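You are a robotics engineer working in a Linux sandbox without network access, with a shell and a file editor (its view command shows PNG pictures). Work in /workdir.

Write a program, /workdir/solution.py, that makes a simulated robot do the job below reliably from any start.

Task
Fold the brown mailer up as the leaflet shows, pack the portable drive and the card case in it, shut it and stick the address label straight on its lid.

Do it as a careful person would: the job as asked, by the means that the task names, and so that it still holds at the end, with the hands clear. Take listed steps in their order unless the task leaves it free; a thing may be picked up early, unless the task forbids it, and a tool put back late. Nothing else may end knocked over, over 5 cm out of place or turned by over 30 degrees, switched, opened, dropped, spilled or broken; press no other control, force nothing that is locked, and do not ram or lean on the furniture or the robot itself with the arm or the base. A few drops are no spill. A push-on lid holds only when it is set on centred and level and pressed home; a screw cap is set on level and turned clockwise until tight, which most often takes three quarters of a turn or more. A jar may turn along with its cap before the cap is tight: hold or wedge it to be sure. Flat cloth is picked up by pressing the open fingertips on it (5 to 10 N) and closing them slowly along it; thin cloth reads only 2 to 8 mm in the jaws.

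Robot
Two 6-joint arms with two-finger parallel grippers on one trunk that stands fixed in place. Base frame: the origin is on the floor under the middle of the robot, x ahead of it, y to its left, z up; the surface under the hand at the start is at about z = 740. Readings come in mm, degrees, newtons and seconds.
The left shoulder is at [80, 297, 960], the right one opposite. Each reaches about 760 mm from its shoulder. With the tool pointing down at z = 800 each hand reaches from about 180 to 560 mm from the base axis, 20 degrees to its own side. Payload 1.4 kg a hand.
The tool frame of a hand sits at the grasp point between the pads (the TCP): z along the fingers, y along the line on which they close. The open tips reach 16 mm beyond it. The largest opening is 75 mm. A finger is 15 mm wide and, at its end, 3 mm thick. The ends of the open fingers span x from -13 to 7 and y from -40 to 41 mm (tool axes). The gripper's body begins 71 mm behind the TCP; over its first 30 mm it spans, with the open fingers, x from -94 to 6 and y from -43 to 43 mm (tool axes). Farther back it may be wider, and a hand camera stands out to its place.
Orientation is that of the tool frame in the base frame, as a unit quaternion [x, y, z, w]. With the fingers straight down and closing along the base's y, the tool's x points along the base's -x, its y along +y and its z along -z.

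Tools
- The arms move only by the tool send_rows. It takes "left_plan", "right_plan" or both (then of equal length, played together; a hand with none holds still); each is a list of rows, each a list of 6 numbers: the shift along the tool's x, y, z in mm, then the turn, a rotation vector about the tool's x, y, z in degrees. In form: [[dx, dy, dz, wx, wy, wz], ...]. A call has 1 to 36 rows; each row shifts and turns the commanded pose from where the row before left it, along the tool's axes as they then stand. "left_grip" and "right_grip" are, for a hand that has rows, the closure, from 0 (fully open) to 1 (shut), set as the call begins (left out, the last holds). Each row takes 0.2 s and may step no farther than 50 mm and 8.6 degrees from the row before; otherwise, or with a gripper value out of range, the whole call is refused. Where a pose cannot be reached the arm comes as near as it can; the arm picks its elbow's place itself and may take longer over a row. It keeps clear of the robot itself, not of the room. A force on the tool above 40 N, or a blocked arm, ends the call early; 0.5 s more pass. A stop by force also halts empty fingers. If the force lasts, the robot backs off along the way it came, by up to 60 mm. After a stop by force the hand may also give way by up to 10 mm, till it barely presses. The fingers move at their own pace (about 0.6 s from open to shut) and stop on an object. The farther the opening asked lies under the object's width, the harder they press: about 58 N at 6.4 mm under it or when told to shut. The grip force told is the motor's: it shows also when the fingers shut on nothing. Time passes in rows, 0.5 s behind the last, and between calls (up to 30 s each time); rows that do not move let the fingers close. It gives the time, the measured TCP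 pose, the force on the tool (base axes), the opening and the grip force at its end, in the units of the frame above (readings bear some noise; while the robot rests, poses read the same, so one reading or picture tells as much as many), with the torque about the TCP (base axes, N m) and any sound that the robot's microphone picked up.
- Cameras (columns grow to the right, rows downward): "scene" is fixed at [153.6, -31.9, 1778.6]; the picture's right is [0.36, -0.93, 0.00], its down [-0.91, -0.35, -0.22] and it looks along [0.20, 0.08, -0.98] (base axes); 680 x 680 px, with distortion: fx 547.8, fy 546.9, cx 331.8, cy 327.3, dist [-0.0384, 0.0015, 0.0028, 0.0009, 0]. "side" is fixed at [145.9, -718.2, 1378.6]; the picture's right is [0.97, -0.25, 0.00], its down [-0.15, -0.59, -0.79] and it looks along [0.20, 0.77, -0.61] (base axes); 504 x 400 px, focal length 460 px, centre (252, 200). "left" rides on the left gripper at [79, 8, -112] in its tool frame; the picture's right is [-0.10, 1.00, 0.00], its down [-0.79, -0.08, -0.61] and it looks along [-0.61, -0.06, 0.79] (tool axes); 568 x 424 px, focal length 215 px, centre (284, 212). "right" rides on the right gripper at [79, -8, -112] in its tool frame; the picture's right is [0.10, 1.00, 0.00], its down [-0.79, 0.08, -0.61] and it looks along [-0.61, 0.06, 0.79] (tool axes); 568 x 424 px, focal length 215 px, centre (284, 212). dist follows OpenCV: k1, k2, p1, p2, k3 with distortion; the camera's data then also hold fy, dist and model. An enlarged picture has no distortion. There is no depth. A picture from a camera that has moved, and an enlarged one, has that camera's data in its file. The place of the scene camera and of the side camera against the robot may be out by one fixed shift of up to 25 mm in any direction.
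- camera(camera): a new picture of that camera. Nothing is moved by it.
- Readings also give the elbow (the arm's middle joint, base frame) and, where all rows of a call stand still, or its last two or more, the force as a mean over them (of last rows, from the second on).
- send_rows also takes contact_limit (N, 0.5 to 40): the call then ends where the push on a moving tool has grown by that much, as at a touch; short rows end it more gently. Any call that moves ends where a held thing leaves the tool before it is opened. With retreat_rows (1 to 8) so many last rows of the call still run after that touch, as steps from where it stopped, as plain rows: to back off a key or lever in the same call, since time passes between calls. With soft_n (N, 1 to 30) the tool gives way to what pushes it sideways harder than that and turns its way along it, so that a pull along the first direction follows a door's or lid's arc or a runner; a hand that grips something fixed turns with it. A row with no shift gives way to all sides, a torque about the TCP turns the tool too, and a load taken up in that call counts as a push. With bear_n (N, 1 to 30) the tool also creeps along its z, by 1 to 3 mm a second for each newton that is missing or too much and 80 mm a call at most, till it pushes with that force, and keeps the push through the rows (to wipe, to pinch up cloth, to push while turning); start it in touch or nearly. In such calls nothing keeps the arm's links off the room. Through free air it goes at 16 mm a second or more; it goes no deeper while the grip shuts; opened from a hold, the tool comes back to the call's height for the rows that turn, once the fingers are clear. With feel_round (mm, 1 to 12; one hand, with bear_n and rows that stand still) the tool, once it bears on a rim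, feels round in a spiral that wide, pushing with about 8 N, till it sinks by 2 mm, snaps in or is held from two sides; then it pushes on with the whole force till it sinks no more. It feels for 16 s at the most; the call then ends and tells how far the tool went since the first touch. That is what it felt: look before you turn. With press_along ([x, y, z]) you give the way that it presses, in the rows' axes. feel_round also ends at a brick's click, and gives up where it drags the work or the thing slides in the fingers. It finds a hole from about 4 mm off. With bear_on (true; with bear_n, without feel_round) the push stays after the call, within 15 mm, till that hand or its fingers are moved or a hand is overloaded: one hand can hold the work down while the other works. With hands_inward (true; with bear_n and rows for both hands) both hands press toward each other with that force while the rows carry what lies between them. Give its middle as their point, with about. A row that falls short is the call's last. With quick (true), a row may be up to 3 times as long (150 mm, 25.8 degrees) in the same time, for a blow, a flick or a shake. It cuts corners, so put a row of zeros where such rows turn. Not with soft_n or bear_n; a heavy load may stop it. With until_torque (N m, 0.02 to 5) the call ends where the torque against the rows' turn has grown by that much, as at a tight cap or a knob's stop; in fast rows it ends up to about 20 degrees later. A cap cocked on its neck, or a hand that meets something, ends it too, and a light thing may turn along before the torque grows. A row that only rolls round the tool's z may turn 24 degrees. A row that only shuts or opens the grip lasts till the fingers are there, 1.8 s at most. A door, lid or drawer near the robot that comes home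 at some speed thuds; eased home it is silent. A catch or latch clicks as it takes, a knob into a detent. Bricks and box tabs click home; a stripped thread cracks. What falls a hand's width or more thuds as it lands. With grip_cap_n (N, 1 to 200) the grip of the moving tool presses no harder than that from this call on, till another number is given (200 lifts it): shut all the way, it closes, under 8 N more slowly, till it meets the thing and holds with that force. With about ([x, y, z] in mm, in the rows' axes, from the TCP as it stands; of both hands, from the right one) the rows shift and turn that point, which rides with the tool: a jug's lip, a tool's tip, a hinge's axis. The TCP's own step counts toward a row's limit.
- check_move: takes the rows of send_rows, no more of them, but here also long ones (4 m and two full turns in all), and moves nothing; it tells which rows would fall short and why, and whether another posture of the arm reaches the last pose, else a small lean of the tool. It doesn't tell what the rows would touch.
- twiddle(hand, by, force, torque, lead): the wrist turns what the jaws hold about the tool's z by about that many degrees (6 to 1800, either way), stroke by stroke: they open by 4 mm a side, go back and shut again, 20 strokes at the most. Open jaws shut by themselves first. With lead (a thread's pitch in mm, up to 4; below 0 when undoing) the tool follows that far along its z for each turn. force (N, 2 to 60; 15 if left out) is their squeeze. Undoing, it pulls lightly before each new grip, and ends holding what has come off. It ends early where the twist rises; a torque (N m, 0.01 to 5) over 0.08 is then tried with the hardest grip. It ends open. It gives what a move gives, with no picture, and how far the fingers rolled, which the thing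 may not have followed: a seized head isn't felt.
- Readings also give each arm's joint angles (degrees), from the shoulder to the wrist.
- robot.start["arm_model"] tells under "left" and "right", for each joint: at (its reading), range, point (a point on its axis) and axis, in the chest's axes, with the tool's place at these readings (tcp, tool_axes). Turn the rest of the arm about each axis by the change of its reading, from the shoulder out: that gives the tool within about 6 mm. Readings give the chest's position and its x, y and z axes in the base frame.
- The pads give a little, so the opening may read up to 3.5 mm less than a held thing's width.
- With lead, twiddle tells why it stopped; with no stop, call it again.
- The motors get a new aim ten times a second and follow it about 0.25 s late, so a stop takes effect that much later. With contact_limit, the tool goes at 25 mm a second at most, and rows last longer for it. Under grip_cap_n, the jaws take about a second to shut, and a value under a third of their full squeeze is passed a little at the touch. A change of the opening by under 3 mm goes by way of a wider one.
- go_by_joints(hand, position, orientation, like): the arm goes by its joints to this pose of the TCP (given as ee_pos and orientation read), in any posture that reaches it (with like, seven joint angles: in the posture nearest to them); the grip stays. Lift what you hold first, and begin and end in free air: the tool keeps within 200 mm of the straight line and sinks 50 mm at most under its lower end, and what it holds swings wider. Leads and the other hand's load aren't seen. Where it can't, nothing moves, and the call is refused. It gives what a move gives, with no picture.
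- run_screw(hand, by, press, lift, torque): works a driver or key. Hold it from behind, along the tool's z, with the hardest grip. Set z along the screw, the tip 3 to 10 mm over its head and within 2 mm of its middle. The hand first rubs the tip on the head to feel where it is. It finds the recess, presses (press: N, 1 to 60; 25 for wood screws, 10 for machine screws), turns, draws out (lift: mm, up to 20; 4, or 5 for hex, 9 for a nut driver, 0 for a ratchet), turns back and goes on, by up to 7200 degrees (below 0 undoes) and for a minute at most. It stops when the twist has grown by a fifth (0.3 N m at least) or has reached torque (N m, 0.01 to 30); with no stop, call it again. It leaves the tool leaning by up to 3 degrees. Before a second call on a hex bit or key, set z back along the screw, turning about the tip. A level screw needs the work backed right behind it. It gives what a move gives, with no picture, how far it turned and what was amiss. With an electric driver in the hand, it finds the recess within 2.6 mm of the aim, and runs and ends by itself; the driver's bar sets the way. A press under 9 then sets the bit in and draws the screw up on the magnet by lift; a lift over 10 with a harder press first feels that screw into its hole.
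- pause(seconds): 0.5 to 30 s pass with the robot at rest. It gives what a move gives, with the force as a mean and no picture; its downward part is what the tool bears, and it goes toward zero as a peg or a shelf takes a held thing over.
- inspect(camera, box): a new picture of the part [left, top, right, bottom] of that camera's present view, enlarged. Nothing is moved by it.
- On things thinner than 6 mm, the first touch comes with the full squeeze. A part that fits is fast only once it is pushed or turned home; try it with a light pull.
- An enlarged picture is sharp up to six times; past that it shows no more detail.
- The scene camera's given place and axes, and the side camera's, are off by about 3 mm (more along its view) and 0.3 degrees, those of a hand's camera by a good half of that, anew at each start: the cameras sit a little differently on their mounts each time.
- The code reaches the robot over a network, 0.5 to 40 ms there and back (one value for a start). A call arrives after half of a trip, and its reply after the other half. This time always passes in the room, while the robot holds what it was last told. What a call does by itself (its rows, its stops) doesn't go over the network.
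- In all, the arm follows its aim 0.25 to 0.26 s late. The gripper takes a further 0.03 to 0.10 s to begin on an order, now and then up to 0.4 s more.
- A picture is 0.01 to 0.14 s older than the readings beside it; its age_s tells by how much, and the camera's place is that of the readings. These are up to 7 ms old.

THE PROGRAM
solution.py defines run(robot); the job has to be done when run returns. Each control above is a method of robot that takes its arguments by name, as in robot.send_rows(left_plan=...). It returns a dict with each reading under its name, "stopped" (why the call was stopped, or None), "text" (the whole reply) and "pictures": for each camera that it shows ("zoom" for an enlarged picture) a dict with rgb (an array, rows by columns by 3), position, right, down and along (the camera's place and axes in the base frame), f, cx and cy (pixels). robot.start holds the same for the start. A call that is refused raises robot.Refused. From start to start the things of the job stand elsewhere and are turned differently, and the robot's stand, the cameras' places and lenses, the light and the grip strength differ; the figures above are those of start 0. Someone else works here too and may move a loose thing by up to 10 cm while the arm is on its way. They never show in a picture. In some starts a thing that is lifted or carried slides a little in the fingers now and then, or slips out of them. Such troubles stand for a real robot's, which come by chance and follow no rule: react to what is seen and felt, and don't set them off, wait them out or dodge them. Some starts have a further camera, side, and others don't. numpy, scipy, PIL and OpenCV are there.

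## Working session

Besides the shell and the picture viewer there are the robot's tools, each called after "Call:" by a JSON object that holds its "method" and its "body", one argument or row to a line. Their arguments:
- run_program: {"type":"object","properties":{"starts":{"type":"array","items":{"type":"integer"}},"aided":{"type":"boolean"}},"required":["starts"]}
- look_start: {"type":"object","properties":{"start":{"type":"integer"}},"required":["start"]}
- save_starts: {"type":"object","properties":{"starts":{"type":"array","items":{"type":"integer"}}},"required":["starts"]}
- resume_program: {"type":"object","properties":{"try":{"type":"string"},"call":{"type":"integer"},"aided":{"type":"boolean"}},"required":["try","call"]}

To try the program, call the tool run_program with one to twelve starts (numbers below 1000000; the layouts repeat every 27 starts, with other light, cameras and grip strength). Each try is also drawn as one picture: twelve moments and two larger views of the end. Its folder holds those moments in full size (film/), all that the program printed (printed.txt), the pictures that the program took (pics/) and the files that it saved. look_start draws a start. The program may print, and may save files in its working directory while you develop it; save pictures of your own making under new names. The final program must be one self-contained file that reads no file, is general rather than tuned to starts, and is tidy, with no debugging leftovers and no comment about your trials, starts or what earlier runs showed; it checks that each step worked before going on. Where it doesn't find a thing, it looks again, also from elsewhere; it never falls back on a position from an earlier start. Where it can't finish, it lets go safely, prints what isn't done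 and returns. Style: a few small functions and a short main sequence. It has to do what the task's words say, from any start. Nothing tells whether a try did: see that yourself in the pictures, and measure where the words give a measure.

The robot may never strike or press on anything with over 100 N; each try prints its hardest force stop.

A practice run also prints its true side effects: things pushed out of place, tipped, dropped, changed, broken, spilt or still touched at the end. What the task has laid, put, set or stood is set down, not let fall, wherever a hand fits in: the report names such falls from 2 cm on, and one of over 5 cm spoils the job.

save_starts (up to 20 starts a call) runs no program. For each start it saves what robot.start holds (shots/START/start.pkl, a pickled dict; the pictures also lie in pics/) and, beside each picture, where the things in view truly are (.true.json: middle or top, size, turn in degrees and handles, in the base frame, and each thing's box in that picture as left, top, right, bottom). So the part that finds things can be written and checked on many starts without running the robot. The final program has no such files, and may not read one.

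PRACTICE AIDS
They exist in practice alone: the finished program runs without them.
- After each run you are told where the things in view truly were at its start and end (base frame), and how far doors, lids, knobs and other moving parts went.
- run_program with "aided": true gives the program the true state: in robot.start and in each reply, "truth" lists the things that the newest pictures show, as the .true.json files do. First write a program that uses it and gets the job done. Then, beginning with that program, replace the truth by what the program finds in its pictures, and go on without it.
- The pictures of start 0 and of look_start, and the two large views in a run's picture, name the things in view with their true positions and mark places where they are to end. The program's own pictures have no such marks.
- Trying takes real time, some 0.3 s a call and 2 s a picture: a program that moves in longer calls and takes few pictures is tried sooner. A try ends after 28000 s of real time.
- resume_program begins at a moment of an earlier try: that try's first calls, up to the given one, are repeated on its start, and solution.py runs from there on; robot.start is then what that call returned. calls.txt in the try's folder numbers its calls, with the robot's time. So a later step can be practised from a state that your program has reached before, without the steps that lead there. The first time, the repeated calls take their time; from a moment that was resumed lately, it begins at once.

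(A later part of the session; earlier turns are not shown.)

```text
truly, at the start (base frame, mm): brown mailer middle [282.0, -119.0, 741.0], turned -95.0 degrees; portable drive middle [401.0, 221.0, 749.0], turned 125.0 degrees; brown mailer inside top [286.0, -120.0, 743.0], turned -95.0 degrees; card case middle [289.0, 329.0, 748.0], turned 128.0 degrees; address label middle [491.0, -303.0, 815.0], turned -124.0 degrees; brown mailer left inner wall middle [297.0, 79.0, 741.0], turned to 0.0 degrees (shut 90.0, open 0.0); brown mailer back wall middle [375.0, -127.0, 741.0], turned to -0.0 degrees (shut 90.0, open 0.0); brown mailer left wall top middle [295.0, 45.0, 741.0], turned to 0.0 degrees (shut 90.0, open 0.0); brown mailer right back ear middle [363.0, -249.0, 741.0], turned to 0.0 degrees (shut 90.0, open 0.0); brown mailer left outer wall middle [292.0, 10.0, 741.0], turned to 0.0 degrees (shut 90.0, open 0.0); brown mailer lid middle [466.0, -134.0, 741.0], turned to -0.0 degrees (shut 90.0, open 0.0); brown mailer left back ear middle [383.0, -5.0, 741.0], turned to 0.0 degrees (shut 90.0, open 0.0); brown mailer right outer wall middle [271.0, -249.0, 741.0], turned to 0.0 degrees (shut 90.0, open 0.0); brown mailer right lid wing middle [458.0, -244.0, 741.0], turned to 0.0 degrees (shut 90.0, open 0.0); brown mailer right wall top middle [269.0, -284.0, 741.0], turned to 0.0 degrees (shut 90.0, open 0.0); brown mailer left front ear middle [200.0, 10.0, 741.0], turned to -0.0 degrees (shut 90.0, open 0.0)
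truly, at the end (base frame, mm): brown mailer middle [489.0, -19.0, 741.0], turned -78.0 degrees; portable drive middle [500.0, -42.0, 752.0], turned -168.0 degrees; brown mailer inside top [493.0, -18.0, 743.0], turned -78.0 degrees; card case middle [491.0, 13.0, 751.0], turned -168.0 degrees; address label middle [496.0, -39.0, 804.0], turned -79.0 degrees; label feeder middle [523.0, -324.0, 777.0], turned -124.0 degrees; brown mailer right wall top middle [508.0, -112.0, 805.0], turned to 87.0 degrees (shut 90.0, open 0.0); brown mailer left wall top middle [469.0, 75.0, 805.0], turned to 87.9 degrees (shut 90.0, open 0.0); brown mailer right front ear middle [472.0, -119.0, 774.0], turned to 89.5 degrees (shut 90.0, open 0.0); brown mailer right outer wall middle [509.0, -115.0, 773.0], turned to 89.6 degrees (shut 90.0, open 0.0); brown mailer left outer wall middle [469.0, 78.0, 773.0], turned to 89.6 degrees (shut 90.0, open 0.0); brown mailer left back ear middle [502.0, 81.0, 771.0], turned to 89.6 degrees (shut 90.0, open 0.0); brown mailer right inner wall middle [507.0, -108.0, 774.0], turned to 92.4 degrees (shut 90.0, open 0.0); brown mailer left inner wall middle [470.0, 71.0, 774.0], turned to 91.4 degrees (shut 90.0, open 0.0); brown mailer right lid wing middle [506.0, -100.0, 779.0], turned to 100.3 degrees (shut 90.0, open 0.0); brown mailer left lid wing middle [472.0, 62.0, 779.0], turned to 102.2 degrees (shut 90.0, open 0.0)
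truly, parts that move: brown mailer left inner wall turns from 90 (shut) to 0 (open) degrees: 0 at the start, 0 to 109.8 on the way, 91.4 at the end; brown mailer back wall turns from 90 (shut) to 0 (open) degrees: -0 at the start, -0.4 to 100.3 on the way, 91.2 at the end; brown mailer left wall top turns from 90 (shut) to 0 (open) degrees: 0 at the start, -3.6 to 90.9 on the way, 87.9 at the end; brown mailer right back ear turns from 90 (shut) to 0 (open) degrees: 0 at the start, -14.7 to 134.4 on the way, 89.6 at the end; brown mailer left outer wall turns from 90 (shut) to 0 (open) degrees: 0 at the start, 0 to 90.4 on the way, 89.6 at the end; brown mailer lid turns from 90 (shut) to 0 (open) degrees: -0 at the start, -27.4 to 91.1 on the way, 91 at the end; brown mailer left back ear turns from 90 (shut) to 0 (open) degrees: 0 at the start, -14.7 to 134.9 on the way, 89.6 at the end; brown mailer right outer wall turns from 90 (shut) to 0 (open) degrees: 0 at the start, -0.1 to 91.8 on the way, 89.6 at the end

start 262: the program ran to its end; ended at 1591 s after 1067 calls; force stops 0; side effects: none; picture: runs/095_start262/film.png
truly, at the start (base frame, mm): brown mailer middle [341.0, -99.0, 741.0], turned -79.0 degrees; portable drive middle [513.0, 307.0, 749.0], turned 43.0 degrees; brown mailer inside top [345.0, -98.0, 743.0], turned -79.0 degrees; card case middle [434.0, 203.0, 748.0], turned 22.0 degrees; address label middle [488.0, -336.0, 815.0], turned -98.0 degrees; brown mailer left inner wall middle [303.0, 97.0, 741.0], turned to 0.0 degrees (shut 90.0, open 0.0); brown mailer left wall top middle [309.0, 63.0, 741.0], turned to 0.0 degrees (shut 90.0, open 0.0); brown mailer left outer wall middle [316.0, 29.0, 741.0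], turned to 0.0 degrees (shut 90.0, open 0.0); brown mailer left back ear middle [408.0, 39.0, 741.0], turned to 0.0 degrees (shut 90.0, open 0.0); brown mailer left front ear middle [228.0, 4.0, 741.0], turned to -0.0 degrees (shut 90.0, open 0.0); brown mailer front wall middle [250.0, -116.0, 741.0], turned to 0.0 degrees (shut 90.0, open 0.0); brown mailer right front ear middle [275.0, -236.0, 741.0], turned to -0.0 degrees (shut 90.0, open 0.0); brown mailer right outer wall middle [366.0, -226.0, 741.0], turned to 0.0 degrees (shut 90.0, open 0.0); brown mailer right wall top middle [373.0, -260.0, 741.0], turned to 0.0 degrees (shut 90.0, open 0.0); brown mailer left lid wing middle [502.0, 45.0, 741.0], turned to 0.0 degrees (shut 90.0, open 0.0); brown mailer back wall middle [432.0, -81.0, 741.0], turned to -0.0 degrees (shut 90.0, open 0.0)
truly, at the end (base frame, mm): brown mailer middle [494.0, -25.0, 741.0], turned -79.0 degrees; portable drive middle [503.0, -51.0, 752.0], turned 12.0 degrees; brown mailer inside top [498.0, -24.0, 743.0], turned -79.0 degrees; card case middle [493.0, 10.0, 751.0], turned 11.0 degrees; address label middle [495.0, -43.0, 804.0], turned -80.0 degrees; label feeder middle [526.0, -341.0, 777.0], turned -98.0 degrees; brown mailer left wall top middle [475.0, 68.0, 805.0], turned to 85.0 degrees (shut 90.0, open 0.0); brown mailer right wall top middle [512.0, -118.0, 805.0], turned to 77.8 degrees (shut 90.0, open 0.0); brown mailer right front ear middle [476.0, -126.0, 774.0], turned to 89.5 degrees (shut 90.0, open 0.0); brown mailer left outer wall middle [474.0, 72.0, 773.0], turned to 89.6 degrees (shut 90.0, open 0.0); brown mailer right outer wall middle [513.0, -122.0, 773.0], turned to 89.7 degrees (shut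 90.0, open 0.0); brown mailer left back ear middle [508.0, 75.0, 771.0], turned to 89.6 degrees (shut 90.0, open 0.0); brown mailer left inner wall middle [476.0, 65.0, 774.0], turned to 94.3 degrees (shut 90.0, open 0.0); brown mailer right inner wall middle [512.0, -115.0, 775.0], turned to 101.4 degrees (shut 90.0, open 0.0); brown mailer left lid wing middle [477.0, 56.0, 779.0], turned to 99.6 degrees (shut 90.0, open 0.0); brown mailer right lid wing middle [510.0, -106.0, 779.0], turned to 100.2 degrees (shut 90.0, open 0.0)
truly, parts that move: brown mailer left inner wall turns from 90 (shut) to 0 (open) degrees: 0 at the start, -0.1 to 111.1 on the way, 94.3 at the end; brown mailer left wall top turns from 90 (shut) to 0 (open) degrees: 0 at the start, -5.1 to 87.3 on the way, 85 at the end; brown mailer left outer wall turns from 90 (shut) to 0 (open) degrees: 0 at the start, -0.1 to 90.4 on the way, 89.6 at the end; brown mailer left back ear turns from 90 (shut) to 0 (open) degrees: 0 at the start, -13.7 to 135.6 on the way, 89.6 at the end; brown mailer left front ear turns from 90 (shut) to 0 (open) degrees: -0 at the start, -12.3 to 136.4 on the way, 89.5 at the end; brown mailer front wall turns from 90 (shut) to 0 (open) degrees: 0 at the start, 0 to 140.8 on the way, 84.2 at the end; brown mailer right front ear turns from 90 (shut) to 0 (open) degrees: -0 at the start, -12.3 to 135.3 on the way, 89.5 at the end; brown mailer right outer wall turns from 90 (shut) to 0 (open) degrees: 0 at the start, -0.9 to 90.8 on the way, 89.7 at the end
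Backing off, as stopped in row 11 (left hand): the held thing left the tool; the commanded pose is now the measured one.

start 264: the program ran to its end; ended at 1526 s after 1011 calls; force stops 0; side effects: none; picture: runs/095_start264/film.png
truly, at the start (base frame, mm): brown mailer middle [403.0, 48.0, 741.0], turned -124.0 degrees; portable drive middle [409.0, 285.0, 749.0], turned -118.0 degrees; brown mailer inside top [406.0, 45.0, 743.0], turned -124.0 degrees; card case middle [567.0, 292.0, 748.0], turned 13.0 degrees; address label middle [542.0, -365.0, 815.0], turned -58.0 degrees; brown mailer right outer wall middle [331.0, -61.0, 741.0], turned to 0.0 degrees (shut 90.0, open 0.0); brown mailer right wall top middle [312.0, -90.0, 741.0], turned to 0.0 degrees (shut 90.0, open 0.0); brown mailer right inner wall middle [293.0, -118.0, 741.0], turned to 0.0 degrees (shut 90.0, open 0.0); brown mailer right back ear middle [411.0, -105.0, 741.0], turned to 0.0 degrees (shut 90.0, open 0.0); brown mailer right front ear middle [259.0, -4.0, 741.0], turned to -0.0 degrees (shut 90.0, open 0.0); brown mailer back wall middle [480.0, -4.0, 741.0], turned to -0.0 degrees (shut 90.0, open 0.0); brown mailer front wall middle [326.0, 99.0, 741.0], turned to 0.0 degrees (shut 90.0, open 0.0); brown mailer right lid wing middle [496.0, -147.0, 741.0], turned to 0.0 degrees (shut 90.0, open 0.0); brown mailer lid middle [556.0, -55.0, 741.0], turned to -0.0 degrees (shut 90.0, open 0.0); brown mailer left outer wall middle [475.0, 156.0, 741.0], turned to 0.0 degrees (shut 90.0, open 0.0); brown mailer left back ear middle [547.0, 99.0, 741.0], turned to 0.0 degrees (shut 90.0, open 0.0)
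truly, at the end (base frame, mm): brown mailer middle [491.0, -29.0, 741.0], turned -79.0 degrees; portable drive middle [502.0, -54.0, 752.0], turned -169.0 degrees; brown mailer inside top [495.0, -29.0, 743.0], turned -79.0 degrees; card case middle [490.0, 6.0, 751.0], turned 10.0 degrees; address label middle [497.0, -48.0, 804.0], turned -80.0 degrees; brown mailer right wall top middle [509.0, -123.0, 805.0], turned to 79.0 degrees (shut 90.0, open 0.0); brown mailer left wall top middle [474.0, 64.0, 805.0], turned to 87.2 degrees (shut 90.0, open 0.0); label feeder middle [574.0, -345.0, 777.0], turned -58.0 degrees; brown mailer right front ear middle [472.0, -130.0, 774.0], turned to 89.5 degrees (shut 90.0, open 0.0); brown mailer right outer wall middle [509.0, -126.0, 773.0], turned to 89.7 degrees (shut 90.0, open 0.0); brown mailer left outer wall middle [473.0, 67.0, 773.0], turned to 89.6 degrees (shut 90.0, open 0.0); brown mailer right inner wall middle [508.0, -119.0, 775.0], turned to 100.2 degrees (shut 90.0, open 0.0); brown mailer left back ear middle [507.0, 70.0, 771.0], turned to 89.6 degrees (shut 90.0, open 0.0); brown mailer left inner wall middle [475.0, 60.0, 774.0], turned to 92.2 degrees (shut 90.0, open 0.0); brown mailer right lid wing middle [507.0, -111.0, 779.0], turned to 100.8 degrees (shut 90.0, open 0.0); brown mailer left lid wing middle [476.0, 52.0, 779.0], turned to 101.4 degrees (shut 90.0, open 0.0)
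truly, parts that move: brown mailer right outer wall turns from 90 (shut) to 0 (open) degrees: 0 at the start, -0.3 to 90.8 on the way, 89.7 at the end; brown mailer right wall top turns from 90 (shut) to 0 (open) degrees: 0 at the start, -0.2 to 82 on the way, 79 at the end; brown mailer right inner wall turns from 90 (shut) to 0 (open) degrees: 0 at the start, 0 to 126.2 on the way, 100.2 at the end; brown mailer right back ear turns from 90 (shut) to 0 (open) degrees: 0 at the start, -13.9 to 136.5 on the way, 89.6 at the end; brown mailer right front ear turns from 90 (shut) to 0 (open) degrees: -0 at the start, -24.1 to 136.8 on the way, 89.5 at the end; brown mailer back wall turns from 90 (shut) to 0 (open) degrees: -0 at the start, -0.1 to 98.7 on the way, 91.2 at the end; brown mailer front wall turns from 90 (shut) to 0 (open) degrees: 0 at the start, 0 to 145 on the way, 84.4 at the end; brown mailer right lid wing turns from 90 (shut) to 0 (open) degrees: 0 at the start, 0 to 169.7 on the way, 100.8 at the end

start 268: the program ran to its end; ended at 1512 s after 952 calls; force stops 0; side effects: none; picture: runs/095_start268/film.png
truly, at the start (base frame, mm): brown mailer middle [283.0, -102.0, 741.0], turned -69.0 degrees; portable drive middle [305.0, 259.0, 749.0], turned -114.0 degrees; brown mailer inside top [287.0, -100.0, 743.0], turned -69.0 degrees; card case middle [430.0, 191.0, 748.0], turned -58.0 degrees; address label middle [393.0, -465.0, 815.0], turned -115.0 degrees; brown mailer left wall top middle [224.0, 52.0, 741.0], turned to 0.0 degrees (shut 90.0, open 0.0); brown mailer left inner wall middle [211.0, 84.0, 741.0], turned to 0.0 degrees (shut 90.0, open 0.0); brown mailer left outer wall middle [236.0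, 20.0, 741.0], turned to 0.0 degrees (shut 90.0, open 0.0); brown mailer left back ear middle [325.0, 46.0, 741.0], turned to 0.0 degrees (shut 90.0, open 0.0); brown mailer right outer wall middle [330.0, -223.0, 741.0], turned to 0.0 degrees (shut 90.0, open 0.0); brown mailer right wall top middle [342.0, -255.0, 741.0], turned to 0.0 degrees (shut 90.0, open 0.0); brown mailer right inner wall middle [354.0, -288.0, 741.0], turned to 0.0 degrees (shut 90.0, open 0.0); brown mailer right front ear middle [241.0, -249.0, 741.0], turned to -0.0 degrees (shut 90.0, open 0.0); brown mailer right back ear middle [412.0, -183.0, 741.0], turned to 0.0 degrees (shut 90.0, open 0.0); brown mailer left front ear middle [153.0, -20.0, 741.0], turned to -0.0 degrees (shut 90.0, open 0.0); brown mailer left lid wing middle [416.0, 68.0, 741.0], turned to 0.0 degrees (shut 90.0, open 0.0)
truly, at the end (base frame, mm): brown mailer middle [488.0, -25.0, 741.0], turned -79.0 degrees; portable drive middle [500.0, -46.0, 752.0], turned -168.0 degrees; brown mailer inside top [492.0, -24.0, 743.0], turned -79.0 degrees; address label middle [495.0, -46.0, 805.0], turned -81.0 degrees; brown mailer right wall top middle [506.0, -118.0, 805.0], turned to 77.4 degrees (shut 90.0, open 0.0); brown mailer left wall top middle [470.0, 68.0, 805.0], turned to 80.8 degrees (shut 90.0, open 0.0); brown mailer right front ear middle [470.0, -126.0, 774.0], turned to 89.5 degrees (shut 90.0, open 0.0); brown mailer right outer wall middle [507.0, -122.0, 773.0], turned to 89.7 degrees (shut 90.0, open 0.0); brown mailer left outer wall middle [469.0, 72.0, 773.0], turned to 89.6 degrees (shut 90.0, open 0.0); brown mailer right inner wall middle [506.0, -115.0, 775.0], turned to 101.8 degrees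 (shut 90.0, open 0.0); brown mailer left back ear middle [502.0, 75.0, 771.0], turned to 89.6 degrees (shut 90.0, open 0.0); brown mailer left inner wall middle [470.0, 65.0, 775.0], turned to 98.5 degrees (shut 90.0, open 0.0); brown mailer right lid wing middle [504.0, -106.0, 779.0], turned to 101.1 degrees (shut 90.0, open 0.0); brown mailer left lid wing middle [472.0, 56.0, 779.0], turned to 100.4 degrees (shut 90.0, open 0.0); brown mailer left front ear middle [433.0, 61.0, 774.0], turned to 89.5 degrees (shut 90.0, open 0.0); brown mailer right back ear middle [539.0, -112.0, 771.0], turned to 89.6 degrees (shut 90.0, open 0.0)
truly, parts that move: brown mailer left wall top turns from 90 (shut) to 0 (open) degrees: 0 at the start, -1.4 to 88.6 on the way, 80.8 at the end; brown mailer left inner wall turns from 90 (shut) to 0 (open) degrees: 0 at the start, -0.1 to 105 on the way, 98.5 at the end; brown mailer left outer wall turns from 90 (shut) to 0 (open) degrees: 0 at the start, -0.1 to 90.4 on the way, 89.6 at the end; brown mailer left back ear turns from 90 (shut) to 0 (open) degrees: 0 at the start, -14.5 to 131.6 on the way, 89.6 at the end; brown mailer right outer wall turns from 90 (shut) to 0 (open) degrees: 0 at the start, -1.5 to 91 on the way, 89.7 at the end; brown mailer right wall top turns from 90 (shut) to 0 (open) degrees: 0 at the start, -4.9 to 80.9 on the way, 77.4 at the end; brown mailer right inner wall turns from 90 (shut) to 0 (open) degrees: 0 at the start, 0 to 126 on the way, 101.8 at the end; brown mailer right front ear turns from 90 (shut) to 0 (open) degrees: -0 at the start, -23.5 to 137.6 on the way, 89.5 at the end
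```

```bash
cd /workdir && cmp solution.py final_095.py && echo same && python3 ends.py 95 && ls -la m.png m2.png && wc solution.py && grep -n "^SIDE\|^LID\|\bSIDE\b\|\bLID\b" solution.py
```

```text
same
-rw-r--r-- 1 agent agent 2031865 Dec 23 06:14 m.png
-rw-r--r-- 1 agent agent 2236227 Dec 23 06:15 m2.png
 1785 11121 80899 solution.py
16:SIDE = {"left": 1, "right": -1}
94:EAR, WING, LID = 95.0, 87.2, 120.0
1529:LID_END = 244.6
```

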